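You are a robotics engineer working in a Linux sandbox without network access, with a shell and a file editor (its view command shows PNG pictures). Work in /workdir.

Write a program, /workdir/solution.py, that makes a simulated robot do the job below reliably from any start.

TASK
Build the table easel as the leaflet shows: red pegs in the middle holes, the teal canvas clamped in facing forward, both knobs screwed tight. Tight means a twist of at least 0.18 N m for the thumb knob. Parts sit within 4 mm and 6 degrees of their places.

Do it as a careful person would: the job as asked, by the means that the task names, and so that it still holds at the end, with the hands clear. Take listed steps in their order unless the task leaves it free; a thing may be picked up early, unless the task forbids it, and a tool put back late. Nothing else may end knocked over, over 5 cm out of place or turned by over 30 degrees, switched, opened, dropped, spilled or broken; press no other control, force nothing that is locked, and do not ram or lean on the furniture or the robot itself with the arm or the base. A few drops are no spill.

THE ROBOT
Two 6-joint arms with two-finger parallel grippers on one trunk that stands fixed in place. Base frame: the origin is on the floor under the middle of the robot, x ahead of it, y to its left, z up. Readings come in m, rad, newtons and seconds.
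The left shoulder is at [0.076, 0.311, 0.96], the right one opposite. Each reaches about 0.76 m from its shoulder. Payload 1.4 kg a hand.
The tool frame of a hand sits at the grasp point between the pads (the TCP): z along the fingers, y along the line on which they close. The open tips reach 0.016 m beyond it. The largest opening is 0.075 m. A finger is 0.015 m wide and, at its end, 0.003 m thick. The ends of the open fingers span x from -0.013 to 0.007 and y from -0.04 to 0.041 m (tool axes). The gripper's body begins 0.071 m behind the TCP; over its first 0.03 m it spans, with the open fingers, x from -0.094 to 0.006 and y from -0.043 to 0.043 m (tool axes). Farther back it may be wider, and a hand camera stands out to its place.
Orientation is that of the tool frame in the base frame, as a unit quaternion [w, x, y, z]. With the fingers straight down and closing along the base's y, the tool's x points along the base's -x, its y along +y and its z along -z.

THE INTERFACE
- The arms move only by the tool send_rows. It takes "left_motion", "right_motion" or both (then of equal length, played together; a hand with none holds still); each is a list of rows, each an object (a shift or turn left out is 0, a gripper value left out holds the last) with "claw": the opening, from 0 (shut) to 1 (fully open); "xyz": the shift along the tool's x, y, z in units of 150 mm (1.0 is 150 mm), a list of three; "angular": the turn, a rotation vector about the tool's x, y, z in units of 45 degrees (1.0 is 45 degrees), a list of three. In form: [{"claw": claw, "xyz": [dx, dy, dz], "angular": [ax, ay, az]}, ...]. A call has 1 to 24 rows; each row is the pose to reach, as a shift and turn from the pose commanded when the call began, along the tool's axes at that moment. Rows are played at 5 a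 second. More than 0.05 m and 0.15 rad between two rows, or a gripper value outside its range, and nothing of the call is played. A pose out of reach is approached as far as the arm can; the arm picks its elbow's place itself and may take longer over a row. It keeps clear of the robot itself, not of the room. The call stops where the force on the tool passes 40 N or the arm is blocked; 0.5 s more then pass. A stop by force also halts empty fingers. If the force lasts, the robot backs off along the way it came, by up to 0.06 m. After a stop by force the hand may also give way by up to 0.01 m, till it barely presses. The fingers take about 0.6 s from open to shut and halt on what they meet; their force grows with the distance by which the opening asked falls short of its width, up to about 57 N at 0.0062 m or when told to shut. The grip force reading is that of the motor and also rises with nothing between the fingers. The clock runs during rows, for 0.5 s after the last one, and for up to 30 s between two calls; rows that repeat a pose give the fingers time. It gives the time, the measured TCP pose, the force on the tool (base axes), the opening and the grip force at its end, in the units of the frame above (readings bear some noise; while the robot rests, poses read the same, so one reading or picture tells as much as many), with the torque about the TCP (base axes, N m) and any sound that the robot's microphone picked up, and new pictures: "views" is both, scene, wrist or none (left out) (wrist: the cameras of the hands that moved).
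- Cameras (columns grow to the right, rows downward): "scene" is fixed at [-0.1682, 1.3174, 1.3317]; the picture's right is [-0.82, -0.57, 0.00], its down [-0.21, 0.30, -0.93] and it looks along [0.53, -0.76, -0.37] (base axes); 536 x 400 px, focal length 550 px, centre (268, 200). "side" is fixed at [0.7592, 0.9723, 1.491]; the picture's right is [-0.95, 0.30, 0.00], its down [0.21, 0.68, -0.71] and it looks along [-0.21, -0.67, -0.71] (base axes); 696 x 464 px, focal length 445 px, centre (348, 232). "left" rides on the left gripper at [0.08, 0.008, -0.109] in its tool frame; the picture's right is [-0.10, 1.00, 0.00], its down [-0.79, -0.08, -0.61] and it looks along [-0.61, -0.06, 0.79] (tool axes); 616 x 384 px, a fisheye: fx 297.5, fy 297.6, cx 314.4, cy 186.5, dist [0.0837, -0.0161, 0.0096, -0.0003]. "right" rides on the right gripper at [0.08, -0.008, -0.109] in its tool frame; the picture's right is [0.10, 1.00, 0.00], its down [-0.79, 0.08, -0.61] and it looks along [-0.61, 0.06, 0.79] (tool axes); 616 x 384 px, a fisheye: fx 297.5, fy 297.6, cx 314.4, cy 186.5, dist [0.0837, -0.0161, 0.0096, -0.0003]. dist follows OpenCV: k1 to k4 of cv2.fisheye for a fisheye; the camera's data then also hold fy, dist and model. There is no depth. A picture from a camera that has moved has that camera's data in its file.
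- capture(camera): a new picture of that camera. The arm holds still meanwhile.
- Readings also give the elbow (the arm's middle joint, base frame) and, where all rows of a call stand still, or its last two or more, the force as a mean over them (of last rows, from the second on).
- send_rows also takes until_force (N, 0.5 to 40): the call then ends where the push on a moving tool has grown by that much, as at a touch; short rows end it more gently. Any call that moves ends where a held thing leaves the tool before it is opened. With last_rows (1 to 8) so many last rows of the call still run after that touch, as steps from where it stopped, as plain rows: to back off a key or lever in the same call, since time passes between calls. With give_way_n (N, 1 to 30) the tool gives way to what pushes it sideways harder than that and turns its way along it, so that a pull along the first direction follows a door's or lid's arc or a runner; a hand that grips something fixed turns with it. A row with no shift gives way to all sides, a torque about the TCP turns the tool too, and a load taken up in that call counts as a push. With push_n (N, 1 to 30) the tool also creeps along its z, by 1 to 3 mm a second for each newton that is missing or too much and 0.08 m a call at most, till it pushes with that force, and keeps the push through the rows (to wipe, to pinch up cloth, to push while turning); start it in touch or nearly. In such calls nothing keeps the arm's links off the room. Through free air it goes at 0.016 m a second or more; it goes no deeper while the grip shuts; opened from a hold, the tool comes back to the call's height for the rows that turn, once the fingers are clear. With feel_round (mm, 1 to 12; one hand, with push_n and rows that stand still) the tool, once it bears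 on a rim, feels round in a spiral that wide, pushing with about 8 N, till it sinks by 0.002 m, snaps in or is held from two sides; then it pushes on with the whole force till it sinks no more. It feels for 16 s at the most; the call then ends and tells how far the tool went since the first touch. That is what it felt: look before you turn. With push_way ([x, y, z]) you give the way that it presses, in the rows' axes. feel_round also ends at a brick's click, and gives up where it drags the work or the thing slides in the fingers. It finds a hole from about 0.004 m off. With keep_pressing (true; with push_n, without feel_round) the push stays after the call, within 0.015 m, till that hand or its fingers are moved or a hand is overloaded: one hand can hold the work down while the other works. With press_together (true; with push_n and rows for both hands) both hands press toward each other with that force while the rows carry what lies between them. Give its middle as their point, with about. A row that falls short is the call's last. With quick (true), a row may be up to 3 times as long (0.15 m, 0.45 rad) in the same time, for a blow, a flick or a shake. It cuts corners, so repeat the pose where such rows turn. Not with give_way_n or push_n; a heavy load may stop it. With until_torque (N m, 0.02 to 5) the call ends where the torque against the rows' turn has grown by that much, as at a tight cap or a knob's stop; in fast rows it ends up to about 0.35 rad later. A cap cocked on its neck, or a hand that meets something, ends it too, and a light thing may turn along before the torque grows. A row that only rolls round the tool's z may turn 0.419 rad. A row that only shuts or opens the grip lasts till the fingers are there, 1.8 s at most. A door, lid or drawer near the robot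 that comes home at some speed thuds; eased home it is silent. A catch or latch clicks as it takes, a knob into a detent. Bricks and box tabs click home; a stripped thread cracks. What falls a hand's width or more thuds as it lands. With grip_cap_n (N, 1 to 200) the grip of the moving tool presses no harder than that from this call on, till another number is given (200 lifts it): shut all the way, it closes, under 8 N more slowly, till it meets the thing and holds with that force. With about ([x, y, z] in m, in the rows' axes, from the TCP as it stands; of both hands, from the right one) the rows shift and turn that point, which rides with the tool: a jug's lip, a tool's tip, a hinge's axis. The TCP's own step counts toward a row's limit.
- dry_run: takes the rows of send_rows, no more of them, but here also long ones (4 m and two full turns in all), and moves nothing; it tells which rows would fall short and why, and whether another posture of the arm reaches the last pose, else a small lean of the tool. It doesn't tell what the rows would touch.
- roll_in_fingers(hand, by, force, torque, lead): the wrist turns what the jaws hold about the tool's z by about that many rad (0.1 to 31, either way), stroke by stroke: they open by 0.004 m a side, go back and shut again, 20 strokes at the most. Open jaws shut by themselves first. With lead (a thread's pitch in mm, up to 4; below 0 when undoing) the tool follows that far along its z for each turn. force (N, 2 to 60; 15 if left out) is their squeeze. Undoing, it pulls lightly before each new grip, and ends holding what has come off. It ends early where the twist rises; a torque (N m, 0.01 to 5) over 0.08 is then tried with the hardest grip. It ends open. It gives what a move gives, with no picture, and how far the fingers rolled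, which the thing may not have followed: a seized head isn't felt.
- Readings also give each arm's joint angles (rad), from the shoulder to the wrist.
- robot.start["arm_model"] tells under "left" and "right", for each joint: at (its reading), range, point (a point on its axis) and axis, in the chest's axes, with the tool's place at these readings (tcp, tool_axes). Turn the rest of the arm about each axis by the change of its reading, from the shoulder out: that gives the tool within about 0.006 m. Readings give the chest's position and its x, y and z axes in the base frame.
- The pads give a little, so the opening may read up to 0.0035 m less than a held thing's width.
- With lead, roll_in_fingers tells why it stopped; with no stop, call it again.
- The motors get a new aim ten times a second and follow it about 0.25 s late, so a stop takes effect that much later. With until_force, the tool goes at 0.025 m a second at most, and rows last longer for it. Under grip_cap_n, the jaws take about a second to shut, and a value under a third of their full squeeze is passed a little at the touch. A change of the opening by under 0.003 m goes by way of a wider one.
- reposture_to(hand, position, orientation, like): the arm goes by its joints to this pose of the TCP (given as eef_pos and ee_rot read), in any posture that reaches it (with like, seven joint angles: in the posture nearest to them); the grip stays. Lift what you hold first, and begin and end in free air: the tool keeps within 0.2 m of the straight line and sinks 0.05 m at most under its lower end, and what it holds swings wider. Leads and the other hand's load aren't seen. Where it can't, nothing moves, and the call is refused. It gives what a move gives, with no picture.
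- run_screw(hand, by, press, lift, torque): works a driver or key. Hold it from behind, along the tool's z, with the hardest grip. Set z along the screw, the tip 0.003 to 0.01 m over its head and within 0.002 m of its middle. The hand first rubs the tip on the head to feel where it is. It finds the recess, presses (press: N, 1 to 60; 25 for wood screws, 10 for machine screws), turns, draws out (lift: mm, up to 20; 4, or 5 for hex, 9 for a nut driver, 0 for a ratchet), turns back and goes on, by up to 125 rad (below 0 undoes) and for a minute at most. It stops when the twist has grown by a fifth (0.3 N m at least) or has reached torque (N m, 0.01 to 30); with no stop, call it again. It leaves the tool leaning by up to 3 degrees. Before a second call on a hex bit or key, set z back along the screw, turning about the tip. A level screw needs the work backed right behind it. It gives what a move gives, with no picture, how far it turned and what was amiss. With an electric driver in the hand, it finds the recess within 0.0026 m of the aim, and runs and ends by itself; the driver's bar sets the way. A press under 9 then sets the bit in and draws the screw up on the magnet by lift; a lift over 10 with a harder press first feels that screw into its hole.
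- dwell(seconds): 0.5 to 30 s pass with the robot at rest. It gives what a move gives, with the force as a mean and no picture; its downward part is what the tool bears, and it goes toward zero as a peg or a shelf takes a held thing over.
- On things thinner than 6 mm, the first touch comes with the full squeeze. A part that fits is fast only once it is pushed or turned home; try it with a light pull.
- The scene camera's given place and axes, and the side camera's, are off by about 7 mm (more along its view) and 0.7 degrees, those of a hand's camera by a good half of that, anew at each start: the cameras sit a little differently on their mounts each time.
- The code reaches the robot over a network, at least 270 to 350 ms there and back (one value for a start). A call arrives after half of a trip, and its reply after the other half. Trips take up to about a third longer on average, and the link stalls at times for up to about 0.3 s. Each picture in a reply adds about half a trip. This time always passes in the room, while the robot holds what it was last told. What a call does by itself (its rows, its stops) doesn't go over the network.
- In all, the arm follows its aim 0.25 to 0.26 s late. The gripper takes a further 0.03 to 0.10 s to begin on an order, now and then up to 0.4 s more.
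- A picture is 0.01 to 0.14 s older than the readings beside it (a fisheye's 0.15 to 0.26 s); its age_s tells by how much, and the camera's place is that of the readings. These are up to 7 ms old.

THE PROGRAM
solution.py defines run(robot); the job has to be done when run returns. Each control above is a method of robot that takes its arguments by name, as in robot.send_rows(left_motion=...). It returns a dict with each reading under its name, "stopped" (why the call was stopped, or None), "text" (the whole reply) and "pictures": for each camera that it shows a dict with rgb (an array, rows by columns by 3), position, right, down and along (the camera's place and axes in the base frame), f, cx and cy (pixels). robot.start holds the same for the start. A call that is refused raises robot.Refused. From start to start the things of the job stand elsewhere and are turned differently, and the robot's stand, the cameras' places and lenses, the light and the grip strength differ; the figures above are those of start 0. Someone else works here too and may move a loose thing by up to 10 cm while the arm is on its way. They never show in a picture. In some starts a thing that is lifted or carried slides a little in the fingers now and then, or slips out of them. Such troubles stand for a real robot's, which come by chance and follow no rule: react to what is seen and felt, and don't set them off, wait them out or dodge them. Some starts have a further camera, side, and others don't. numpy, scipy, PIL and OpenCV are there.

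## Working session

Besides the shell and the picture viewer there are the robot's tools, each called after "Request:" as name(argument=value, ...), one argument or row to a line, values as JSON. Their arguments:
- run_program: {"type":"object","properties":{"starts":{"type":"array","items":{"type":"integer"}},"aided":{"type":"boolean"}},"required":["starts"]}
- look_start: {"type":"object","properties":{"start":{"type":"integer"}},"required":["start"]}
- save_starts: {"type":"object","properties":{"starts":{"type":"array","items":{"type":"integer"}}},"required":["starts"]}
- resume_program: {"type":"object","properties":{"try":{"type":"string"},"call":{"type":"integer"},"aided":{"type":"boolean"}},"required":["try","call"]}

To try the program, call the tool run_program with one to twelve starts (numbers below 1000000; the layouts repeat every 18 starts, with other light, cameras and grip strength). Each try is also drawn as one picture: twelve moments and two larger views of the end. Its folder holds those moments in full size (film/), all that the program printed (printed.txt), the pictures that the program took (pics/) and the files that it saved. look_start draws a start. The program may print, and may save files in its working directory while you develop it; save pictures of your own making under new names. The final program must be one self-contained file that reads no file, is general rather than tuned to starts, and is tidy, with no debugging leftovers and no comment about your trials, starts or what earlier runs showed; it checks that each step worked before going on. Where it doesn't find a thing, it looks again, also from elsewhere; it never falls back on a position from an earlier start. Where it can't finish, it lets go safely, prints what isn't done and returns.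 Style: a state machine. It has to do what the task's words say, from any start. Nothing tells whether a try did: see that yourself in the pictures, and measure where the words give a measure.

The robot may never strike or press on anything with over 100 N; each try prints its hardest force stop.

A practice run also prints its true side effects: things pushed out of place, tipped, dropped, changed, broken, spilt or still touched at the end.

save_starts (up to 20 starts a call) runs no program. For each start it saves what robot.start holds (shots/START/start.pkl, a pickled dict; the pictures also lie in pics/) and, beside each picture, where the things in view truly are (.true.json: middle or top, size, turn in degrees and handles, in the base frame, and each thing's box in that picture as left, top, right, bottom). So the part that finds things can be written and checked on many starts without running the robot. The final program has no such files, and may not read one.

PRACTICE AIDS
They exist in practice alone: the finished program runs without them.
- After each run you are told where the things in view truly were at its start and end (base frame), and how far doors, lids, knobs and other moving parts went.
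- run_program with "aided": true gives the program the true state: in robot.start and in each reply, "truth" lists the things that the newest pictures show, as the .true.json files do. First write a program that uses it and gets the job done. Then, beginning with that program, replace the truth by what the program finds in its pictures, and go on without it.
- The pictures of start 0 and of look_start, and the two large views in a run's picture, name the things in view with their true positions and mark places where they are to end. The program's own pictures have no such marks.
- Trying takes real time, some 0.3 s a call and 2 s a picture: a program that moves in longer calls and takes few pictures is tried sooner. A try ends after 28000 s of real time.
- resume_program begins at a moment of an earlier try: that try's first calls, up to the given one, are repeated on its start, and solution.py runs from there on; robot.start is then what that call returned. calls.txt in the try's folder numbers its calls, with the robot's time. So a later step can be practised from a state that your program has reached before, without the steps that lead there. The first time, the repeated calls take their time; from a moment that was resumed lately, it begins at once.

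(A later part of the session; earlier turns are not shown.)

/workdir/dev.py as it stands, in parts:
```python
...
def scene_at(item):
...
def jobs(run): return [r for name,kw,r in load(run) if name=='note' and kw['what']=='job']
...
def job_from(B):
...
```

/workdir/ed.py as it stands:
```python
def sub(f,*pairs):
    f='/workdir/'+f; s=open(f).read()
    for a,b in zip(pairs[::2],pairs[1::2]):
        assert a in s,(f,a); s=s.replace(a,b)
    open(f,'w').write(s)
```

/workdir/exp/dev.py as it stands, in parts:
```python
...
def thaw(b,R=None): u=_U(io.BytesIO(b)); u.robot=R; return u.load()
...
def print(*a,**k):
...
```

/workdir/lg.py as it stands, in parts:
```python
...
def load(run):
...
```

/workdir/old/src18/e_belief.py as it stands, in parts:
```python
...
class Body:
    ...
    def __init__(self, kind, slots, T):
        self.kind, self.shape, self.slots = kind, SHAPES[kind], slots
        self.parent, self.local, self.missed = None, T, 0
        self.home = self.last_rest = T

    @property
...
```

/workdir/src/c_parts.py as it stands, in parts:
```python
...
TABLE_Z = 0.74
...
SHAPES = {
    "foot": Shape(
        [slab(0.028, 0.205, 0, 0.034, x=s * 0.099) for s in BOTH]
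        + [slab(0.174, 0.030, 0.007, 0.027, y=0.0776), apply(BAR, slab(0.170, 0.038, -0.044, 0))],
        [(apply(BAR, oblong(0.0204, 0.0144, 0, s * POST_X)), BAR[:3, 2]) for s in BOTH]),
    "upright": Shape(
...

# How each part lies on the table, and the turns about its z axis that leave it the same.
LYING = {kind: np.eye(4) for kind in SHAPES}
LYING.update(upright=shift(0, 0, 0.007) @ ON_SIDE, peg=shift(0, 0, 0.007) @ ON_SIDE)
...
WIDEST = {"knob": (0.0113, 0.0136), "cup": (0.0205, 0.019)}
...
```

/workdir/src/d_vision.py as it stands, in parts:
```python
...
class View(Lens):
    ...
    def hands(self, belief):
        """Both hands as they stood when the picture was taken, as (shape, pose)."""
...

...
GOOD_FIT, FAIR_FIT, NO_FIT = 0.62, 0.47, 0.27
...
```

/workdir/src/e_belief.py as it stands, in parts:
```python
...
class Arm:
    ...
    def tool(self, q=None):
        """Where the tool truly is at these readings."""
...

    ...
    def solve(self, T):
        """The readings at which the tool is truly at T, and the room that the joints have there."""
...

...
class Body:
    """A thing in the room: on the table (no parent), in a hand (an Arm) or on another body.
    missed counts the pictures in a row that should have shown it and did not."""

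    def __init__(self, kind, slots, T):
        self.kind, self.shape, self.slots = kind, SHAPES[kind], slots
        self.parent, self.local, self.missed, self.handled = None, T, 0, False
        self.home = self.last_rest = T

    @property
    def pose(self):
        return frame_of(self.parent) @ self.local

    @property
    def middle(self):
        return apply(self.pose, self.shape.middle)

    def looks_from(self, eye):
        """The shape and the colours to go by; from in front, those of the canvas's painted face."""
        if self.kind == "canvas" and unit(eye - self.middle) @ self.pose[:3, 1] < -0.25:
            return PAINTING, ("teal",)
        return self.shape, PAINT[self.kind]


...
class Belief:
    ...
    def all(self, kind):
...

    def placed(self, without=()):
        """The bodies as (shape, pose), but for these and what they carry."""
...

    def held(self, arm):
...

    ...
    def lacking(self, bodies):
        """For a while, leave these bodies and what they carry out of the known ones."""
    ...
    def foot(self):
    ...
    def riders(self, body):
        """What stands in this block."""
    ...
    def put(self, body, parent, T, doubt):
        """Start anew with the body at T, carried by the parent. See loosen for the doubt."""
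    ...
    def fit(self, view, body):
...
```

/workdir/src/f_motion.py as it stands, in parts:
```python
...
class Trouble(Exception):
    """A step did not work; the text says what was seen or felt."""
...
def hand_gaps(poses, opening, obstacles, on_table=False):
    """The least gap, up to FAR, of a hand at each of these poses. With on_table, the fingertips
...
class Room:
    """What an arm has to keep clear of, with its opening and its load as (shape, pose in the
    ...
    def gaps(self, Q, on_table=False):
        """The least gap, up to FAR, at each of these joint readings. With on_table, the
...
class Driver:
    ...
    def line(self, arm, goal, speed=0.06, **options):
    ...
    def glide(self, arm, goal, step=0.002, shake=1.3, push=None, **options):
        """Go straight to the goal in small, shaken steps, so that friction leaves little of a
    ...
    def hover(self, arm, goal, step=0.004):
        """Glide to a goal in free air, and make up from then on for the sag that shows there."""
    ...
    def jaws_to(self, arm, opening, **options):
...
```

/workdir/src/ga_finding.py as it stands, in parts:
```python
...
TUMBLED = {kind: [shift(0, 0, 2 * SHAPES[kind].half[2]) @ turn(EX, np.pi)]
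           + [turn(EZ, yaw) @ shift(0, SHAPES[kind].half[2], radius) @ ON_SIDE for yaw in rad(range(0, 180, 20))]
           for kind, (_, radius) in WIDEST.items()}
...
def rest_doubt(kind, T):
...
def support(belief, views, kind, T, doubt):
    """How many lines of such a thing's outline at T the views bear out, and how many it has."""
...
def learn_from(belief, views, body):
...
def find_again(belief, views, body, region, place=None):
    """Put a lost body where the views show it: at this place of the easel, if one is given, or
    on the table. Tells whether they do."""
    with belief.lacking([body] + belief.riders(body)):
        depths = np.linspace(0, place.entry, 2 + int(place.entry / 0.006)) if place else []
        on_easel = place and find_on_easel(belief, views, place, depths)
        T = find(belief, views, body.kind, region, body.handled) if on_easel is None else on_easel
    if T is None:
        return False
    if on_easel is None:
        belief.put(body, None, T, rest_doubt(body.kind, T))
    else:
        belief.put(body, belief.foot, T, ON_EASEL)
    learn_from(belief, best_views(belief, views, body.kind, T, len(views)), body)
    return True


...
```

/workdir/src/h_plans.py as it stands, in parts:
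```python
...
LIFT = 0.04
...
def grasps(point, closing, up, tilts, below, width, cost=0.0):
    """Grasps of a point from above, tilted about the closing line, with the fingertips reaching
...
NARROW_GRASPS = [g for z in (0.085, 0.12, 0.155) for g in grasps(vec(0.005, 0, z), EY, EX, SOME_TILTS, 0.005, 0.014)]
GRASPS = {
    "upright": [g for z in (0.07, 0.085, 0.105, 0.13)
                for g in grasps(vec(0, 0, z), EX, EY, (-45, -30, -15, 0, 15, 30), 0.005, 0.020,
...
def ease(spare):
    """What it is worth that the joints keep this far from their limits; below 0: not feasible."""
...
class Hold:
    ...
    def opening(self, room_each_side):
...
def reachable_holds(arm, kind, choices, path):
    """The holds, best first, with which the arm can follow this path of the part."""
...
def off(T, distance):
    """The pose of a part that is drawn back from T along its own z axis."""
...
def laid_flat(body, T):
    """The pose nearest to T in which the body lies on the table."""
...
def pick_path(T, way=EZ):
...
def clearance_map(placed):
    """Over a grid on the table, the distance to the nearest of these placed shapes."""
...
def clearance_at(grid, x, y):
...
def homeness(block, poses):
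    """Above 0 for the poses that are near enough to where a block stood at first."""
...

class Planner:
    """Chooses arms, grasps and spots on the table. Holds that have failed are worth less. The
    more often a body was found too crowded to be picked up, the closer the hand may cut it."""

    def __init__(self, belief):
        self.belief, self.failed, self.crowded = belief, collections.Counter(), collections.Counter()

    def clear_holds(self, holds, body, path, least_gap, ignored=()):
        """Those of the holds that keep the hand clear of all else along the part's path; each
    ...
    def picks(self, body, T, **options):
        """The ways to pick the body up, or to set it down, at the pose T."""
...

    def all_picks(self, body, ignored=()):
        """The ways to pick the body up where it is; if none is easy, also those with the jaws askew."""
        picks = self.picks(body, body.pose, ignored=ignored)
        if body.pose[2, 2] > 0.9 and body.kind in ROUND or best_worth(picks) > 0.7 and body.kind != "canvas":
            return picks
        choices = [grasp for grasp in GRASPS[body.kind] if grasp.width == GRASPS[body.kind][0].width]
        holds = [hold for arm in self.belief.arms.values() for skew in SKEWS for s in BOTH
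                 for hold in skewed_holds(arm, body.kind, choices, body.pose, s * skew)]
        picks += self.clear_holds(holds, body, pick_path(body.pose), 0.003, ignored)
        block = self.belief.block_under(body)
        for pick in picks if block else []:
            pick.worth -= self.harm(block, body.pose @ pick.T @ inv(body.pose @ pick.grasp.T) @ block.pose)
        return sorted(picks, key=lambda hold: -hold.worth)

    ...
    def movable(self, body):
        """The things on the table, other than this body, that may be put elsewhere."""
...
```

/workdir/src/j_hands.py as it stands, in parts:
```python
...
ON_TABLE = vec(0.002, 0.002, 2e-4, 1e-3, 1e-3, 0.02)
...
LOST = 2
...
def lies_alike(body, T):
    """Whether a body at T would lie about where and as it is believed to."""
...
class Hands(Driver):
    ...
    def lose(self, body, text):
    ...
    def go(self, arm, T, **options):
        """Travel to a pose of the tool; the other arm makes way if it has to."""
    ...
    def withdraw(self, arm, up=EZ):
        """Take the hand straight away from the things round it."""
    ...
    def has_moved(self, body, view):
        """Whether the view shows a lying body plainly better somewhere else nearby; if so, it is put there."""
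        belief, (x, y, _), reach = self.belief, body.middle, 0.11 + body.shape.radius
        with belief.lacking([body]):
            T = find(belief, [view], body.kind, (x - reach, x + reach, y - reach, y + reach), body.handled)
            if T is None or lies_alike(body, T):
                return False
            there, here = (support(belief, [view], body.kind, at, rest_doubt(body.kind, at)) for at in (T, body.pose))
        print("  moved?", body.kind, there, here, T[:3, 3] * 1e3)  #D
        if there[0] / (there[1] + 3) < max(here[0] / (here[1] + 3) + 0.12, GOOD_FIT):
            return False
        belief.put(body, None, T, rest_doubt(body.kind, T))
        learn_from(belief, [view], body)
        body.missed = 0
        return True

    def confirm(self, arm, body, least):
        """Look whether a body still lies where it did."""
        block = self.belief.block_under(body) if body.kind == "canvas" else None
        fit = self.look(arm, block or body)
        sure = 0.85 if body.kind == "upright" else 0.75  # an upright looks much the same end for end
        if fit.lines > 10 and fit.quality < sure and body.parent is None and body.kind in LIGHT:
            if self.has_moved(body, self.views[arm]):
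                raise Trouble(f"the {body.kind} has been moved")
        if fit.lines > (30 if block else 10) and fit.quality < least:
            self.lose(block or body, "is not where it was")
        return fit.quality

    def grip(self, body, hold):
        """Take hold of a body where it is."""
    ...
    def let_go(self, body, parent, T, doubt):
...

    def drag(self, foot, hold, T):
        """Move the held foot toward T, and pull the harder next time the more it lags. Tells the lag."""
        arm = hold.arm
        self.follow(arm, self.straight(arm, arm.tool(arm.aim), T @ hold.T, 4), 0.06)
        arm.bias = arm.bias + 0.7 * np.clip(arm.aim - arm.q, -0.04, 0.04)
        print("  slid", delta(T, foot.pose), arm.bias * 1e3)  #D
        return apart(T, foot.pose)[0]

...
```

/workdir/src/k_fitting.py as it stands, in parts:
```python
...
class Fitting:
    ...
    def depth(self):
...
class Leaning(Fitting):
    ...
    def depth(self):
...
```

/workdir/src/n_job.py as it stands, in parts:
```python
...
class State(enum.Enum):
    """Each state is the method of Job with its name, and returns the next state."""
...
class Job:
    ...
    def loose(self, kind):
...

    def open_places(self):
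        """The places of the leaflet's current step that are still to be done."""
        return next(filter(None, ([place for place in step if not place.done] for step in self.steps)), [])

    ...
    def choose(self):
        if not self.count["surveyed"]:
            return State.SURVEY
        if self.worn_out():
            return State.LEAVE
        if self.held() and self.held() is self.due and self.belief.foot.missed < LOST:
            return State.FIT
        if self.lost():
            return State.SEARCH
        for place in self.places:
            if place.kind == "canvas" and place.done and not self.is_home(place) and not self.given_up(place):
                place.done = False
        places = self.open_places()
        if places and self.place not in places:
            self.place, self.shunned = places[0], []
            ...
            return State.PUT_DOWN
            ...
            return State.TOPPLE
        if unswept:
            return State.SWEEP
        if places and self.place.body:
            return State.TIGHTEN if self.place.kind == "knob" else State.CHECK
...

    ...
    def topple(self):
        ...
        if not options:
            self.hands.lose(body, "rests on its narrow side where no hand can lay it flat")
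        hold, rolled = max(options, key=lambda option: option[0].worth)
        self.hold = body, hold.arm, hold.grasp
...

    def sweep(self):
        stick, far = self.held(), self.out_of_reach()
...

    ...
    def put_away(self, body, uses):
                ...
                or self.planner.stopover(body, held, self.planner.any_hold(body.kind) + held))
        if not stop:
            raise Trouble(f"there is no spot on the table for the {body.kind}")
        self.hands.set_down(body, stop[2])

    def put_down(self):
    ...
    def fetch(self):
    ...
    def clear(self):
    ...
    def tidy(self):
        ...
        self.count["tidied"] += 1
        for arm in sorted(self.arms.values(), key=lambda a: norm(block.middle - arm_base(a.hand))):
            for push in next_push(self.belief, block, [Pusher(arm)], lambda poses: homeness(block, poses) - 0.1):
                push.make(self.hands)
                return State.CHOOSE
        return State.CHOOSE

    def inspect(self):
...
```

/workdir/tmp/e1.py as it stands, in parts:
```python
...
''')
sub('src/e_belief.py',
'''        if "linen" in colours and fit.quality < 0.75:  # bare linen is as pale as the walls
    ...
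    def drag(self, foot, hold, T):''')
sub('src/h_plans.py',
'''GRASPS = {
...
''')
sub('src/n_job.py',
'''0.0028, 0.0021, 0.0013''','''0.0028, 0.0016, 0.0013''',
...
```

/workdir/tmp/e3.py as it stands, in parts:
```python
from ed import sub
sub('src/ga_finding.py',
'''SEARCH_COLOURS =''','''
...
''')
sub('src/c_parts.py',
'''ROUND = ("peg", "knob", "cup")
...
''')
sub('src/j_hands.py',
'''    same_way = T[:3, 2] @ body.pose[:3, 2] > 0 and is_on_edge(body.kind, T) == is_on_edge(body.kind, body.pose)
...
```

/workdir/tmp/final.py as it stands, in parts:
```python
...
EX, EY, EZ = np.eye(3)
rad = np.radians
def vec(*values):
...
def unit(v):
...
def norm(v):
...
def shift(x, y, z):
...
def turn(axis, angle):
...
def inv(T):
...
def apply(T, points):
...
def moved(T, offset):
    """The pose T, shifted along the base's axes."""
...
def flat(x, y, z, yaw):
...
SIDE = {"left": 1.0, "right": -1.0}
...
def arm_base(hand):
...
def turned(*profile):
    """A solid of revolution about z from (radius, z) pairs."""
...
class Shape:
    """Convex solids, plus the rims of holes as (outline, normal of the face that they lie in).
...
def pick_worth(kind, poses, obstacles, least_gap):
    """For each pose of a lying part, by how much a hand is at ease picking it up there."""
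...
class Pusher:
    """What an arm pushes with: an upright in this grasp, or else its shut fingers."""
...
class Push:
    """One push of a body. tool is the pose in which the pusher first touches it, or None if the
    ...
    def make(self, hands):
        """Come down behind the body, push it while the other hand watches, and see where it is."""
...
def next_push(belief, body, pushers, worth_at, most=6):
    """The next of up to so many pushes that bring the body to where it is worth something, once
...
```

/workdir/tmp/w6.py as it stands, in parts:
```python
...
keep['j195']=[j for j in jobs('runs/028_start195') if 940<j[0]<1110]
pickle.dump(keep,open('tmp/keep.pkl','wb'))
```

View /workdir/tmp/a.png

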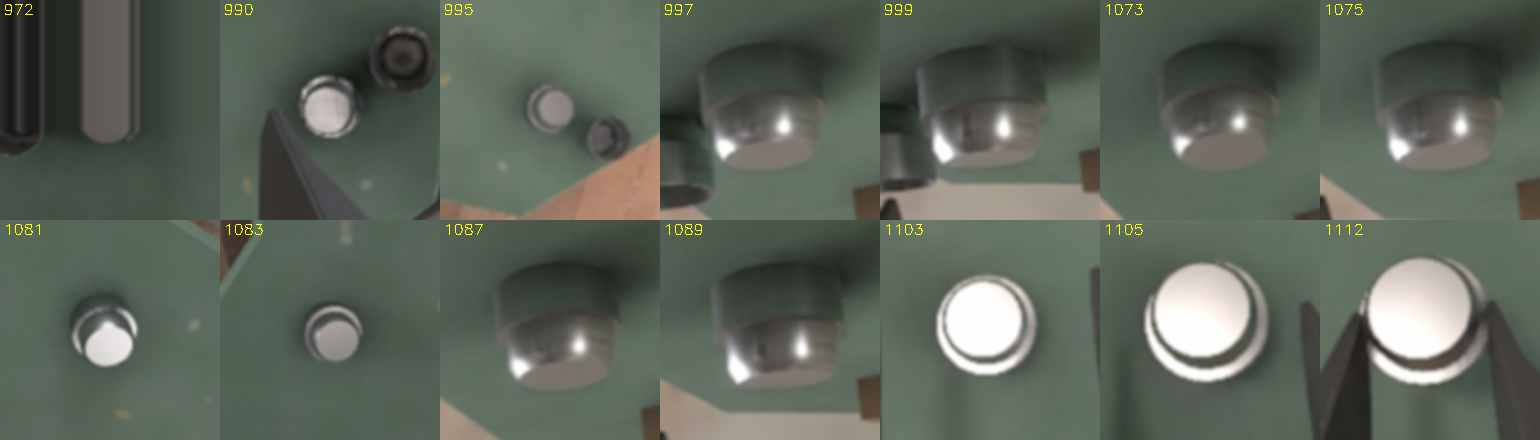

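```bash
cd /workdir && export OMP_NUM_THREADS=1 OPENBLAS_NUM_THREADS=1 PYTHONPATH=$PYTHONPATH:/workdir && cat > tmp/e4.py <<'EOF'
from ed import sub
sub('src/c_parts.py',
'''
# How each part lies on the table''','''CUP_BASE = Shape([SHAPES["cup"].solids[0].corners, turned((0.019, 0.013), (0.019, 0.0135))])

# How each part lies on the table''')
sub('src/e_belief.py',
'''        """The shape and the colours to go by; from in front, those of the canvas's painted face."""
''','''        """The shape and the colours to go by: from in front, those of the canvas's painted face;
        of a cup that is upside down, those of its shiny base."""
        if self.kind == "cup" and self.pose[2, 2] < -0.5:
            return CUP_BASE, ("steel", "black", "white")
''')
sub('src/h_plans.py',
'''GRASPS = {
''','''INVERTED_GRASPS = {kind: grasps(level * EZ, EY, -EZ, (35, 45), 0.0055, 2 * radius)
                   for kind, (level, radius) in WIDEST.items()}
GRASPS = {
''',
'''class Planner:''','''def turning_strokes(body, hold):
    """The tool's poses, over the origin, for two strokes that turn a knob or a cup from upside
    down on to its side and from there upright, about the line on which the jaws close."""
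    (level, radius), tool = WIDEST[body.kind], body.pose @ hold.T
    centre, axis = apply(body.pose, level * EZ), unit(np.cross(tool[:3, 2], -EZ))
    return np.array([[shift(0, 0, height) @ turn(axis, rad(angle)) @ off(moved(tool, -centre), deeper)
                      for angle, height in ((0, start), (0, 0.032), (40, 0.032), (80, 0.032), (80, end + 0.002))]
                     for start, end, deeper in ((0.05, radius, 0.0), (radius, level, 0.003))])


class Planner:''',
'''    def all_picks(self''','''    def turning_over(self, body):
        """A hold of a part that is upside down, and the strokes that right it on a free spot
        near by; None if there are none."""
        rest, steps = self.belief.placed([body, *self.belief.arms.values()]), np.linspace(-0.25, 0.25, 11)
        spots = np.array([flat(body.middle[0] + x, body.middle[1] + y, TABLE_Z, yaw)
                          for x, y, yaw in itertools.product(steps, steps, rad(range(-90, 91, 30)))])
        spots = spots[(self.belief.table.depth(spots[:, :3, 3]) < -0.08)
                      & (clearance_at(clearance_map(rest), *spots[:, :2, 3].T) > 0.06)]
        for hold in self.picks(body, body.pose, choices=INVERTED_GRASPS[body.kind])[:16]:
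            strokes = spots[:, None, None] @ turning_strokes(body, hold)
            Q, spare = hold.arm.solve(strokes)
            worth = ease(spare.min((1, 2))) - np.linalg.norm(spots[:, :3, 3] - body.middle, axis=1) + 0.1 * spots[:, 0, 0]
            room = Room(hold.arm, hold.opening(0.01), rest)
            for k in np.argsort(-worth)[:20]:
                if worth[k] > 0.3 and room.gaps(Q[k].reshape(-1, 6), True).min() > 0.005:
                    return hold, strokes[k]
        return None

    def all_picks(self''')
sub('src/j_hands.py',
'''    def confirm(self, arm, body, least):''','''    def has_tumbled(self, body, view):
        """Whether a close view shows a knob or a cup plainly better another way up; if so, it is put so."""
        belief, kind, merits = self.belief, body.kind, []
        poses = [body.pose] + [flat(*body.middle[:2], TABLE_Z, 0) @ rest for rest in (LYING[kind], *TUMBLED[kind])]
        doubt = rest_doubt(kind, body.pose) * vec(2, 2, 1, 1, 1, 1)
        with belief.lacking([body]):
            for T in poses:
                evidence, lines = support(belief, [view], kind, T, doubt)
                merits.append(evidence / (lines + 3) - 0.07 * (not lies_alike(body, T)) - 0.07 * (abs(T[2, 2]) < 0.5))
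        T = poses[np.argmax(merits)]
        print("  tumbled?", kind, (np.array(merits) * 100).astype(int))  #D
        if lies_alike(body, T) or max(merits) < FAIR_FIT:
            return False
        belief.put(body, None, T, doubt)
        learn_from(belief, [view], body)
        body.missed = 0
        return True

    def confirm(self, arm, body, least):''',
'''        sure = 0.85 if''','''        if body.kind in WIDEST and body.handled and body.parent is None and self.has_tumbled(body, self.views[arm]):
            raise Trouble(f"the {body.kind} lies another way up")
        sure = 0.85 if''',
'''(x - reach, x + reach, y - reach, y + reach), body.handled)
''','''(x - reach, x + reach, y - reach, y + reach),
                     body.handled and body.kind not in WIDEST)
''',
'''    def drag(self, foot, hold, T):''','''    def turn_over(self, body, hold, strokes):
        """Right a part in two strokes. Between them it lies on its side between the opened jaws,
        which keep it from rolling away."""
        arm, (first, second) = hold.arm, strokes
        self.grip(body, hold)
        try:
            self.line(arm, moved(arm.tool(), LIFT * EZ))
            self.go(arm, first[0], speed=0.12)
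            self.make_stroke(arm, first)
            self.jaws_to(arm, hold.opening(0.004))
            self.glide(arm, second[0], shake=0.7)
            self.jaws_to(arm, 0.0)
            self.make_stroke(arm, second)
        finally:
            self.let_go(body, None, laid_flat(body, body.pose), ON_TABLE)
            body.missed = LOST
        self.withdraw(arm)

    def make_stroke(self, arm, poses):
        for T in poses[1:-1]:
            self.hover(arm, T)
        self.glide(arm, poses[-1])

    def drag(self, foot, hold, T):''')
sub('src/n_job.py',
'''    SWEEP = ''','''    TURN_OVER = "right a knob or a cup that is upside down"
    SWEEP = ''',
'''    def open_places(self):''','''    def upside_down(self):
        return [body for kind in WIDEST for body in self.loose(kind) if body.pose[2, 2] < -0.5]

    def open_places(self):''',
'''        if unswept:
            return State.SWEEP
''','''        if self.upside_down() and not self.held():
            return State.TURN_OVER
        if unswept:
            return State.SWEEP
''',
'''            self.hands.lose(body, "rests on its narrow side where no hand can lay it flat")
''','''            return self.shove(body, "rests on its narrow side where no hand can lay it flat")
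''',
'''    def sweep(self):''','''    def turn_over(self):
        body = self.upside_down()[0]
        way = self.planner.turning_over(body)
        if not way:
            return self.shove(body, "is upside down where no hand can right it")
        self.hold = body, way[0].arm, way[0].grasp
        self.hands.turn_over(body, *way)
        return State.CHOOSE

    def push_with_fingers(self, body, worth_at):
        """Give the body one push toward where it is worth something. Tells whether a hand could."""
        for arm in sorted(self.arms.values(), key=lambda a: norm(body.middle - arm_base(a.hand))):
            for push in next_push(self.belief, body, [Pusher(arm)], worth_at):
                push.make(self.hands)
                return True
        return False

    def shove(self, body, plight):
        """Push a part that is hemmed in to where there is more room round it."""
        obstacles = self.belief.placed([body, *self.arms.values()])

        def worth_at(poses):
            moves = np.linalg.norm(poses[:, :2] @ np.r_[body.shape.middle, 1] - body.middle[:2], axis=1) > 0.015
            return np.where(moves, pick_worth(body.kind, poses, obstacles, 0.006), -1)

        self.planner.crowded[body] += 1
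        if not self.push_with_fingers(body, worth_at):
            raise Trouble(f"the {body.kind} {plight}")
        return State.CHOOSE

    def sweep(self):''',
'''        if not stop:
            self.shunned += [self.goal] if self.goal is not None else []
            raise Trouble(f"the {body.kind} is in the way and cannot be moved")
''','''        if not stop and self.goal is None:
            return self.shove(body, "is in the way and cannot be moved")
        if not stop:
            self.shunned.append(self.goal)
            raise Trouble(f"the {body.kind} is in the easel's way and cannot be moved")
''',
'''        for arm in sorted(self.arms.values(), key=lambda a: norm(block.middle - arm_base(a.hand))):
            for push in next_push(self.belief, block, [Pusher(arm)], lambda poses: homeness(block, poses) - 0.1):
                push.make(self.hands)
                return State.CHOOSE
        return State.CHOOSE
''','''        self.push_with_fingers(block, lambda poses: homeness(block, poses) - 0.1)
        return State.CHOOSE
''')
EOF
python3 tmp/e4.py; cat > tmp/w7.py <<'EOF'
from dev import *
import pickle,builtins
np.set_printoptions(precision=1,suppress=True)
K=pickle.load(open('tmp/keep.pkl','rb'))
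for run,kind,calls in (('182','knob',None),('195','cup',(956,958,976,978,997,999,1017,1019,1073,1075,1087,1089,1103,1105))):
    for it in K[run]:
        if calls and it[0] not in calls: continue
        B,v=scene_at(it); J=job_from(B); tool=B.arms[v.hand].tool()
        b=min([b for b in B.all(kind) if b.parent is None],key=lambda b:norm(b.middle-tool[:3,3]))
        builtins.print(run,it[0],end=' '); r=J.hands.has_tumbled(b,v)
        if r:
            t=time.process_time(); q=B.fit(v,b).quality
            if b.pose[2,2]<-0.5:
                w=J.planner.turning_over(b); builtins.print('      DOWN q %.2f'%q,w and (w[0].arm.hand,round(w[0].worth,2),w[1][0,0][:3,3]*1e3,b.middle*1e3),'%.1fs'%(time.process_time()-t))
            else:
                p=J.planner.all_picks(b); builtins.print('      SIDE q %.2f'%q,len(p),[(h.arm.hand,round(h.worth,2),GRASPS[kind].index(h.grasp),round((b.pose@h.T)[2,1],2)) for h in p[:4]])
EOF
cat > tmp/w8.py <<'EOF'
from dev import *
np.set_printoptions(precision=1,suppress=True)
it=[j for j in jobs('runs/028_start175') if j[1]=='CLEAR'][0]; J=thaw(it[2])
def mk(self,hands):
    print('PUSH',self.arm.hand,self.body.middle*1e3,self.way,self.length); hands.belief.put(self.body,None,self.motion@self.body.pose,ON_TABLE)
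Push.make=mk
def pk(body,hold): print('PICK',body.kind,body.middle*1e3,hold.worth,hold.gap); raise SystemExit
J.hands.pick=pk
for k in range(5):
    t=time.process_time()
    try: J.clear()
    except Trouble as e: print(e)
    print(J.fetch(),time.process_time()-t)
EOF
(timeout 40 python3 tmp/w7.py > tmp/o1.txt 2>&1 &  timeout 40 python3 tmp/w8.py > tmp/o2.txt 2>&1; wait); cat tmp/o1.txt tmp/o2.txt | cut -c1-200; grep -a -B12 -A22 "hand is not where it was sent" runs/028_start197/log.txt | cut -c1-170;  grep -a -B24 -A3 "stops high" runs/028_start195/log.txt | cut -c1-200; grep -a -B8 -A3 "meets nothing" runs/028_start195/log.txt | cut -c1-200
```

```text
182 595   tumbled? knob [84 83 71 32 14 21 32 34 52 52 52 34]
182 597   tumbled? knob [79 79 66 25 13 24 28 30 52 50 47 31]
182 613   tumbled? knob [63 66 45 26 22 18 19 21 11 11 10 23]
182 615   tumbled? knob [59 60 42 12 10 16 18 12 13 14  8 14]
182 633   tumbled? knob [47 46 62 17 14 13 14 27 17 17 20 21]
      DOWN q 0.75 ('right', np.float64(0.99), array([434.1, -98.7, 800. ]), array([ 489.1, -107.3,  750.1])) 0.1s
182 635   tumbled? knob [35 33 56  5  4 11  7  8  7 11 12 13]
      DOWN q 0.68 ('right', np.float64(0.99), array([ 435.5, -100.2,  800. ]), array([ 490.5, -108.9,  750. ])) 0.1s
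182 661   tumbled? knob [64 64 65 34 25 37 30 34 36 16 19 36]
      DOWN q 0.78 ('right', np.float64(0.99), array([434.5, -97.9, 800. ]), array([ 489.5, -106.5,  750. ])) 0.1s
182 663   tumbled? knob [54 54 65 37 27 27 32 36 23 17 22 29]
      DOWN q 0.77 ('right', np.float64(0.99), array([434.8, -97.8, 800. ]), array([ 489.7, -106.4,  750.1])) 0.1s
182 689   tumbled? knob [52 52 63 32 26 16 32 36 20 17 23 24]
      DOWN q 0.75 ('right', np.float64(0.99), array([ 438.9, -147.1,  800. ]), array([ 493.9, -105.8,  750.1])) 0.1s
182 691   tumbled? knob [43 44 55 11 11 12 11 10 17 13 12 15]
      DOWN q 0.67 ('right', np.float64(0.99), array([ 438.6, -146.4,  800. ]), array([ 493.6, -105. ,  750.1])) 0.1s
182 874   tumbled? knob [60 55 72 19 18 19 20 15 24 25 23 21]
      DOWN q 0.86 None 0.1s
182 876   tumbled? knob [46 44 69 18 18 21 24 18 19 14 19 18]
      DOWN q 0.83 None 0.2s
182 1066   tumbled? knob [84 84 80 38 22 24 44 42 54 50 47 47]
182 1068   tumbled? knob [67 68 72 16 18 20 39 38 31 29 41 19]
      DOWN q 0.86 None 0.1s
182 1132   tumbled? knob [34 32 31 39 38 40 22 20 24 15 19 62]
      SIDE q 0.85 0 []
182 1134   tumbled? knob [31 25 25 34 35 34 17 22 21 15 20 63]
      SIDE q 0.82 0 []
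182 1168   tumbled? knob [27 30 26 31 36 36 26 21 21 22 18 25]
182 1177   tumbled? knob [25 25 17 43 40 30 28 18 21 28 20 35]
195 956   tumbled? cup [69 69  6 -5  7 18 -4 -3 -3 -9 -6  6]
195 958   tumbled? cup [68 67  7 -1  2 -1 -1 -4  0  2  0 -8]
195 976   tumbled? cup [73 74  6 18 23 18 26 10 10  8  7  9]
195 978   tumbled? cup [68 66  6 -2 -1 -7 -7 -7 -7 -5 -3 10]
195 997   tumbled? cup [ 41  41  47   6   2 -11  -2  -5  -6  -8  -8  -7]
      DOWN q 0.58 ('right', np.float64(0.99), array([441.2, -39.5, 800.8]), array([ 444.9, -146.1,  754. ])) 0.1s
195 999   tumbled? cup [39 39 46  6 -1 -9 -4 -3 -6 -3 -3 -4]
195 1017   tumbled? cup [68 70 19  0 -4  0  5  1 -7 -1  9 12]
195 1019   tumbled? cup [70 70 30  1 -2 -1 -4  4 -6  8 11  0]
195 1073   tumbled? cup [ 28  27  54 -14   4   2  27  -3  -2  -1  -7  -2]
      DOWN q 0.65 ('right', np.float64(0.99), array([ 444.8, -141.6,  800.8]), array([ 448.6, -148.2,  754.1])) 0.1s
195 1075   tumbled? cup [37 37 51  0  1 -4 -2 -5 -5 -4 -5 -4]
      DOWN q 0.61 ('right', np.float64(0.99), array([ 444.8, -142. ,  800.8]), array([ 448.6, -148.6,  754.1])) 0.1s
195 1087   tumbled? cup [ 36  36  45   0   1  -8  -7  -6  -6  -7 -10  -5]
195 1089   tumbled? cup [40 40 44  8 12 -4  1  2 -2 -5 -6 -8]
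195 1103   tumbled? cup [90 90 75  6 11 12 15 17 16 20 15 17]
195 1105   tumbled? cup [70 69 68  6  6 13 11 16 19 18 18 19]
  clear upright []
   plan upright [[4, 2], [0, 1]] to 391 315 87 worth 0.45
   plan upright [[0, 3], [3, 0]] to 389 294 97 worth 0.31
PUSH left [522.4 280.6 747. ] [0. 1. 0.] 0.04
  fetch upright 0.98 False
  take upright 0.75 left 43 skew -16 
PICK upright [522.  302.9 747. ] 0.47457789240091103 0.0012105084900899815
== CHECK cup 10 call 877 t 2042 cpu 120
  misplacement cup [   0.4    0.5    0.1] 4.0
  misplacement cup [   0.4    0.5    0.1] 4.0
== CHOOSE cup 10 call 877 t 2042 cpu 120
  misplacement canvas [   0.4    0.7   -0.1] 0.4
== SWEEP cup 11 call 877 t 2042 cpu 120
  far []
== CHOOSE cup 11 call 877 t 2042 cpu 120
  misplacement canvas [   0.4    0.7   -0.1] 0.4
== FETCH cup 11 call 877 t 2042 cpu 120
  fetch cup 0.82 False
  take cup 0.97 left 9 skew 0 [ 528.1  141.6  740.0]
Trouble while trying to pick up the next part: the left hand is not where it was sent
   at travel:1330 < go:2426 < grip:2484 < pick:2516 < pick:3701 < take:3680 < fetch:3731
== RECOVER cup 11 call 887 t 2078 cpu 122
== CHOOSE cup 11 call 887 t 2078 cpu 122
  misplacement canvas [   0.4    0.7   -0.1] 0.4
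== FETCH cup 11 call 887 t 2078 cpu 122
  fetch cup 0.82 False
  take cup 0.62 left 9 skew 0 [ 570.0  145.5  740.0]
  look l 892 can 1.00/34 cup 0.95/24
  look l 894 can 1.00/35 peg 0.56/22 cup 0.73/28
   cand cup 0.86 0.04 26 [ 693.3   -2.9  740.0] 0.0
   cand cup 0.86 0.04 25 [ 693.3   -2.9  740.0] -20.0
   cand cup 0.86 0.02 26 [ 693.3   -2.9  740.0] -10.0
   cand cup 0.86 0.01 25 [ 693.3   -2.9  740.0] 10.0
   cand cup 0.86 0.02 26 [ 693.3   -2.9  740.0] 20.0
Trouble while trying to pick up the next part: stopped in row 3 (left hand): the arm was blocked (forearm on something outside)
   at send:1265 < play:1290 < glide:1354 < hover:1358 < close_on:2497 < grip:2488 < pick:2516 < pick:3701 < take:3680 < fetch:3731
== RECOVER cup 11 call 897 t 2098 cpu 123
== CHOOSE cup 11 call 897 t 2098 cpu 123
  misplacement canvas [   0.4    0.7   -0.1] 0.4
== FETCH cup 11 call 897 t 2098 cpu 123
  fetch cup 0.82 False
  take cup 0.20 left 9 skew 0 [ 585.0  141.9  740.0]
seen [  -0.6   -0.9   29.1    0.2   -0.4   -0.4] [([0.545, 0.181, 0.888], -175.0, 13), ([0.445, 0.165, 0.916], -174.0, 13)]
  entered upright 1 [   0.6    0.9]
 adv 24.1 [  -1.2   -0.1   27.9   -0.1    0.1   -0.1]
 adv 22.9 [  -1.5   -1.5   27.9   -0.3   -0.3   -0.0]
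 adv 22.9 [  -1.6   -1.3   27.2   -0.4   -0.3    0.1]
 adv 22.2 [  -1.0   -0.5   26.1   -0.5   -0.4    0.0]
  look l 171 foo 0.95/29 upr 0.97/103 upr 0.75/135 can 1.00/17
  look r 172 foo 0.86/69 lea 0.52/66 upr 0.93/108 upr 0.94/104
seen [  -0.6   -0.9   26.6   -0.3   -0.5   -0.1] [([0.545, 0.181, 0.888], -175.0, 13), ([0.444, 0.166, 0.913], -173.0, 12)]
 adv 21.6 [  -0.6    0.7   24.8   -0.2    0.1    0.2]
 adv 19.8 [  -0.8    0.7   24.3   -0.2   -0.1   -0.0]
 adv 19.3 [  -1.0   -0.2   23.6   -0.4    0.4    0.1]
 adv 18.6 [  -1.0   -0.1   22.8   -0.5   -0.1    0.1]
  look l 177 foo 0.89/53 upr 0.96/99 upr 0.76/133 can 1.00/16
  look r 178 foo 0.84/70 lea 0.53/65 upr 0.93/107 upr 0.93/104
seen [  -0.6   -1.1   23.8   -0.4   -0.3   -0.2] [([0.545, 0.181, 0.888], -175.0, 13), ([0.445, 0.167, 0.911], -173.0, 12)]
 adv 18.8 [  -0.6    0.1   22.3   -0.3    0.2   -0.0]
 adv 17.3 [  -0.6    0.3   21.9   -0.2    0.1    0.2]
 adv 16.9 [  -0.6    0.1   21.1   -0.2    0.6    0.1]
 adv 16.1 [  -0.9    0.3   20.1   -0.1   -0.0    0.3]
  wide fit upright 0.03 0.76 130 11.7 False [   1.0    4.4   -0.2]
  look l 183 foo 0.80/64 upr 0.97/96 upr 0.76/130 can 1.00/18
  look r 184 foo 0.87/69 lea 0.54/60 upr 0.91/106 upr 0.92/103
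seen [  -0.5   -0.9   20.9   -0.1   -0.3    0.2] [([0.545, 0.181, 0.888], -175.0, 13), ([0.445, 0.168, 0.908], -173.0, 12)]
Trouble while trying to put the held part into its place: the upright stops high in its mortise
   at push_home:2830 < install:2855 < fit:3872
== RECOVER upright 1 call 185 t 411 cpu 52
== CHOOSE upright 1 call 186 t 414 cpu 52
 adv 8.1 [  -1.0    1.5    8.2    0.5    0.1    0.2]
 adv -3.0 [  -1.5    0.4   -0.5    0.2    0.4    0.1]
 adv -3.0 [  -1.5    0.9   -1.2   -0.1    0.0    0.0]
  look l 205 foo 0.73/93 upr 0.94/71 upr 0.05/120 can 0.86/21
  wide fit leaflet 0.53 0.78 14 0.9 False [  -5.3   -0.2   -1.0]
  wide fit upright 0.25 0.86 76 3.3 False [   0.6   -4.2   -5.2]
  look r 206 foo 0.76/119 lea 0.78/14 upr 0.86/76 upr 0.80/70
seen [   3.5    1.8   -6.5    0.0   -0.2    1.2] [([0.541, 0.183, 0.888], -173.0, 13), ([0.441, 0.172, 0.888], -173.0, 12)]
Trouble while trying to put the held part into its place: the upright meets nothing at its place
   at push_home:2825 < install:2855 < fit:3872
== RECOVER upright 1 call 207 t 460 cpu 54
== CHOOSE upright 1 call 208 t 463 cpu 54
```

```bash
cd /workdir && export OMP_NUM_THREADS=1 OPENBLAS_NUM_THREADS=1 PYTHONPATH=$PYTHONPATH:/workdir && cat > tmp/e5.py <<'EOF'
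from ed import sub
sub('src/e_belief.py',
'''    missed counts the pictures in a row that should have shown it and did not."""''',
'''    missed counts the pictures in a row that should have shown it and did not. One that was
    handled and then had to be searched for counts as fallen."""''',
'''        self.parent, self.local, self.missed, self.handled = None, T, 0, False
''','''        self.parent, self.local, self.missed = None, T, 0
        self.handled = self.fallen = False
''')
sub('src/ga_finding.py',
'''    with belief.lacking([body] + belief.riders(body)):
''','''    body.fallen = body.handled
    with belief.lacking([body] + belief.riders(body)):
''','region, body.handled)','region, body.fallen)')
sub('src/j_hands.py',
'body.handled and body.kind not in WIDEST','body.fallen and body.kind not in WIDEST',
'and body.handled and body.parent is None','and body.fallen and body.parent is None',
'''                merits.append(evidence / (lines + 3) - 0.07 * (not lies_alike(body, T)) - 0.07 * (abs(T[2, 2]) < 0.5))
''','''                merits.append(evidence / (lines + 3) + 0.05 * lies_alike(body, T) - 0.05 * (abs(T[2, 2]) < 0.5))
''')
EOF
python3 tmp/e5.py; echo 'Body.fallen=True' >> dev.py; cat > tmp/w9.py <<'EOF'
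from dev import *
import pickle,builtins
np.set_printoptions(precision=1,suppress=True)
K=pickle.load(open('tmp/keep.pkl','rb'))
for it in K['182']:
    if it[0] not in (876,1068,1134,1168,1177): continue
    B,v=scene_at(it); J=job_from(B); tool=B.arms[v.hand].tool()
    b=min([b for b in B.all('knob') if b.parent is None],key=lambda b:norm(b.middle-tool[:3,3]))
    J.hands.has_tumbled(b,v); builtins.print(it[0],b.middle*1e3,b.pose[:3,2],'in foot',apply(inv(B.foot.pose),b.middle)*1e3,[(o.kind,round(norm(o.middle-b.middle),2)) for o in B.bodies if o.parent is None and o is not b and norm(o.middle-b.middle)<0.25])
    ch=INVERTED_GRASPS['knob'] if b.pose[2,2]<-.5 else None
    for ig in ((),J.planner.movable(b),B.bodies):
        p=J.planner.picks(b,b.pose,choices=ch,ignored=ig); builtins.print('   ',len(p),[(h.arm.hand,round(h.worth,2),(ch or GRASPS['knob']).index(h.grasp),round(h.gap*1e3,1)) for h in p[:5]])
    if not ch:
        for a in B.arms.values():
            for h in reachable_holds(a,'knob',GRASPS['knob'],pick_path(b.pose))[:8]:
                T=b.pose@h.T; builtins.print('     ',a.hand,GRASPS['knob'].index(h.grasp),T[2,:3],hand_gaps(T[None],0.0415,[],True)*1e3,hand_gaps(T[None],0.0415,[(b.shape,b.pose)],True)*1e3)
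# feasibility map
B,v=scene_at(K['195'][-30]); J=job_from(B)
for kind in ('cup','knob'):
    b=B.all(kind)[0]
    with B.lacking([o for o in B.bodies if o is not b and o.kind!='leaflet']):
        b.parent=None; B.bodies.append(b)
        for x in (0.3,0.45,0.6,0.7):
            row=''
            for y in (-0.35,-0.15,0,0.15):
                B.put(b,None,flat(x,y,TABLE_Z,0)@TUMBLED[kind][0],ON_TABLE); row+=' %s'%('Y' if J.planner.turning_over(b) else '-')
                n=0
                for yaw in rad(range(0,360,45)):
                    B.put(b,None,flat(x,y,TABLE_Z,yaw)@TUMBLED[kind][1],ON_TABLE); n+=bool(J.planner.picks(b,b.pose))
                row+='/%d'%n
            builtins.print(kind,x,row)
EOF
timeout 40 python3 tmp/w9.py 2>&1 | cut -c1-220
```

```text
  tumbled? knob [51 49 76 27 27 30 33 27 28 23 28 27]
876 [533.5 468.6 750. ] [-0. -0. -1.] in foot [-69.7 166.1   9.9] [('foot', 0.18)]
    17 [('left', np.float64(0.99), 1, np.float64(6.8)), ('left', np.float64(0.99), 1, np.float64(6.9)), ('left', np.float64(0.99), 3, np.float64(6.8)), ('left', np.float64(0.99), 1, np.float64(6.8)), ('left', np.float64(
    30 [('left', np.float64(0.99), 1, np.float64(6.8)), ('left', np.float64(0.99), 1, np.float64(6.9)), ('left', np.float64(0.99), 3, np.float64(6.8)), ('left', np.float64(0.99), 1, np.float64(6.8)), ('left', np.float64(
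    30 [('left', np.float64(0.99), 1, np.float64(6.8)), ('left', np.float64(0.99), 1, np.float64(6.9)), ('left', np.float64(0.99), 3, np.float64(6.8)), ('left', np.float64(0.99), 1, np.float64(6.8)), ('left', np.float64(
  tumbled? knob [72 73 79 25 27 29 48 47 40 38 50 28]
1068 [552.2 462.1 750. ] [-0. -0. -1.] in foot [-47.  168.3  10. ] [('foot', 0.18)]
    15 [('left', np.float64(0.99), 1, np.float64(6.8)), ('left', np.float64(0.99), 3, np.float64(6.8)), ('left', np.float64(0.99), 1, np.float64(6.8)), ('left', np.float64(0.98), 3, np.float64(6.8)), ('left', np.float64(
    27 [('left', np.float64(0.99), 1, np.float64(6.8)), ('left', np.float64(0.99), 1, np.float64(6.9)), ('left', np.float64(0.99), 3, np.float64(6.8)), ('left', np.float64(0.99), 1, np.float64(6.8)), ('left', np.float64(
    27 [('left', np.float64(0.99), 1, np.float64(6.8)), ('left', np.float64(0.99), 1, np.float64(6.9)), ('left', np.float64(0.99), 3, np.float64(6.8)), ('left', np.float64(0.99), 1, np.float64(6.8)), ('left', np.float64(
  tumbled? knob [36 30 32 43 44 43 26 31 30 24 29 72]
1134 [615.8 548.9 753.7] [-0.1  1.   0. ] in foot [-26.1 274.5  13.9] []
    0 []
    0 []
    0 []
      left 10 [ 0.  1. -0.] [-31.3] [-31.3]
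      left 11 [ 0.2 -1.  -0.2] [-29.6] [-29.6]
      left 8 [ 0.  1. -0.] [-31.3] [-31.3]
      left 10 [-0.2  1.  -0.2] [-17.2] [-17.2]
  tumbled? knob [32 35 33 40 45 45 35 30 30 31 27 34]
1168 [611.4 551.9 750. ] [ 0. -0.  1.] in foot [-31.3 275.4  10.1] []
    20 [('left', np.float64(0.98), 9, np.float64(7.4)), ('left', np.float64(0.98), 9, np.float64(7.5)), ('left', np.float64(0.97), 9, np.float64(7.3)), ('left', np.float64(0.97), 9, np.float64(7.3)), ('left', np.float64(
    22 [('left', np.float64(0.98), 9, np.float64(7.4)), ('left', np.float64(0.98), 9, np.float64(7.5)), ('left', np.float64(0.97), 9, np.float64(7.3)), ('left', np.float64(0.97), 9, np.float64(7.3)), ('left', np.float64(
    22 [('left', np.float64(0.98), 9, np.float64(7.4)), ('left', np.float64(0.98), 9, np.float64(7.5)), ('left', np.float64(0.97), 9, np.float64(7.3)), ('left', np.float64(0.97), 9, np.float64(7.3)), ('left', np.float64(
      left 9 [-0.7  0.  -0.7] [24.] [7.4]
      left 11 [-0.8  0.  -0.6] [5.5] [5.5]
      left 9 [-0.7  0.  -0.7] [24.] [7.5]
      left 11 [-0.8  0.  -0.6] [5.5] [5.5]
      left 11 [-0.8  0.  -0.6] [5.5] [5.5]
      left 9 [-0.7  0.  -0.7] [24.] [7.3]
      left 11 [-0.8  0.  -0.6] [5.5] [5.5]
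      left 9 [-0.7  0.  -0.7] [24.] [7.4]
  tumbled? knob [30 30 24 52 49 39 37 27 30 37 29 44]
1177 [613.5 551.1 753.6] [ 0.1 -1.   0. ] in foot [-28.5 275.7  13.7] []
    1 [('left', np.float64(0.84), 10, np.float64(7.2))]
    3 [('left', np.float64(0.86), 8, np.float64(7.3)), ('left', np.float64(0.84), 10, np.float64(7.3)), ('left', np.float64(0.76), 11, np.float64(6.4))]
    3 [('left', np.float64(0.86), 8, np.float64(7.3)), ('left', np.float64(0.84), 10, np.float64(7.3)), ('left', np.float64(0.76), 11, np.float64(6.4))]
      left 10 [-0.4 -0.7 -0.6] [-7.2] [-7.2]
      left 8 [-0.5 -0.7 -0.5] [-7.6] [-7.6]
      left 10 [-0.5 -0.5 -0.7] [-3.4] [-3.4]
      left 8 [-0.6 -0.5 -0.6] [-3.8] [-3.8]
      left 10 [-0.3 -0.9 -0.4] [-9.7] [-9.7]
      left 8 [-0.4 -0.9 -0.4] [-10.] [-10.]
      left 6 [-0.6 -0.7 -0.4] [-14.2] [-14.2]
      left 6 [-0.7 -0.5 -0.5] [-11.6] [-11.6]
cup 0.3  Y/7 Y/7 Y/7 Y/7
cup 0.45  Y/5 Y/7 Y/7 Y/7
cup 0.6  Y/5 Y/5 Y/5 Y/5
cup 0.7  Y/4 Y/4 -/3 Y/4
knob 0.3  Y/7 Y/7 Y/7 Y/7
knob 0.45  Y/5 Y/6 Y/7 Y/6
knob 0.6  Y/5 Y/4 Y/5 Y/4
knob 0.7  Y/3 Y/3 -/0 Y/3
```

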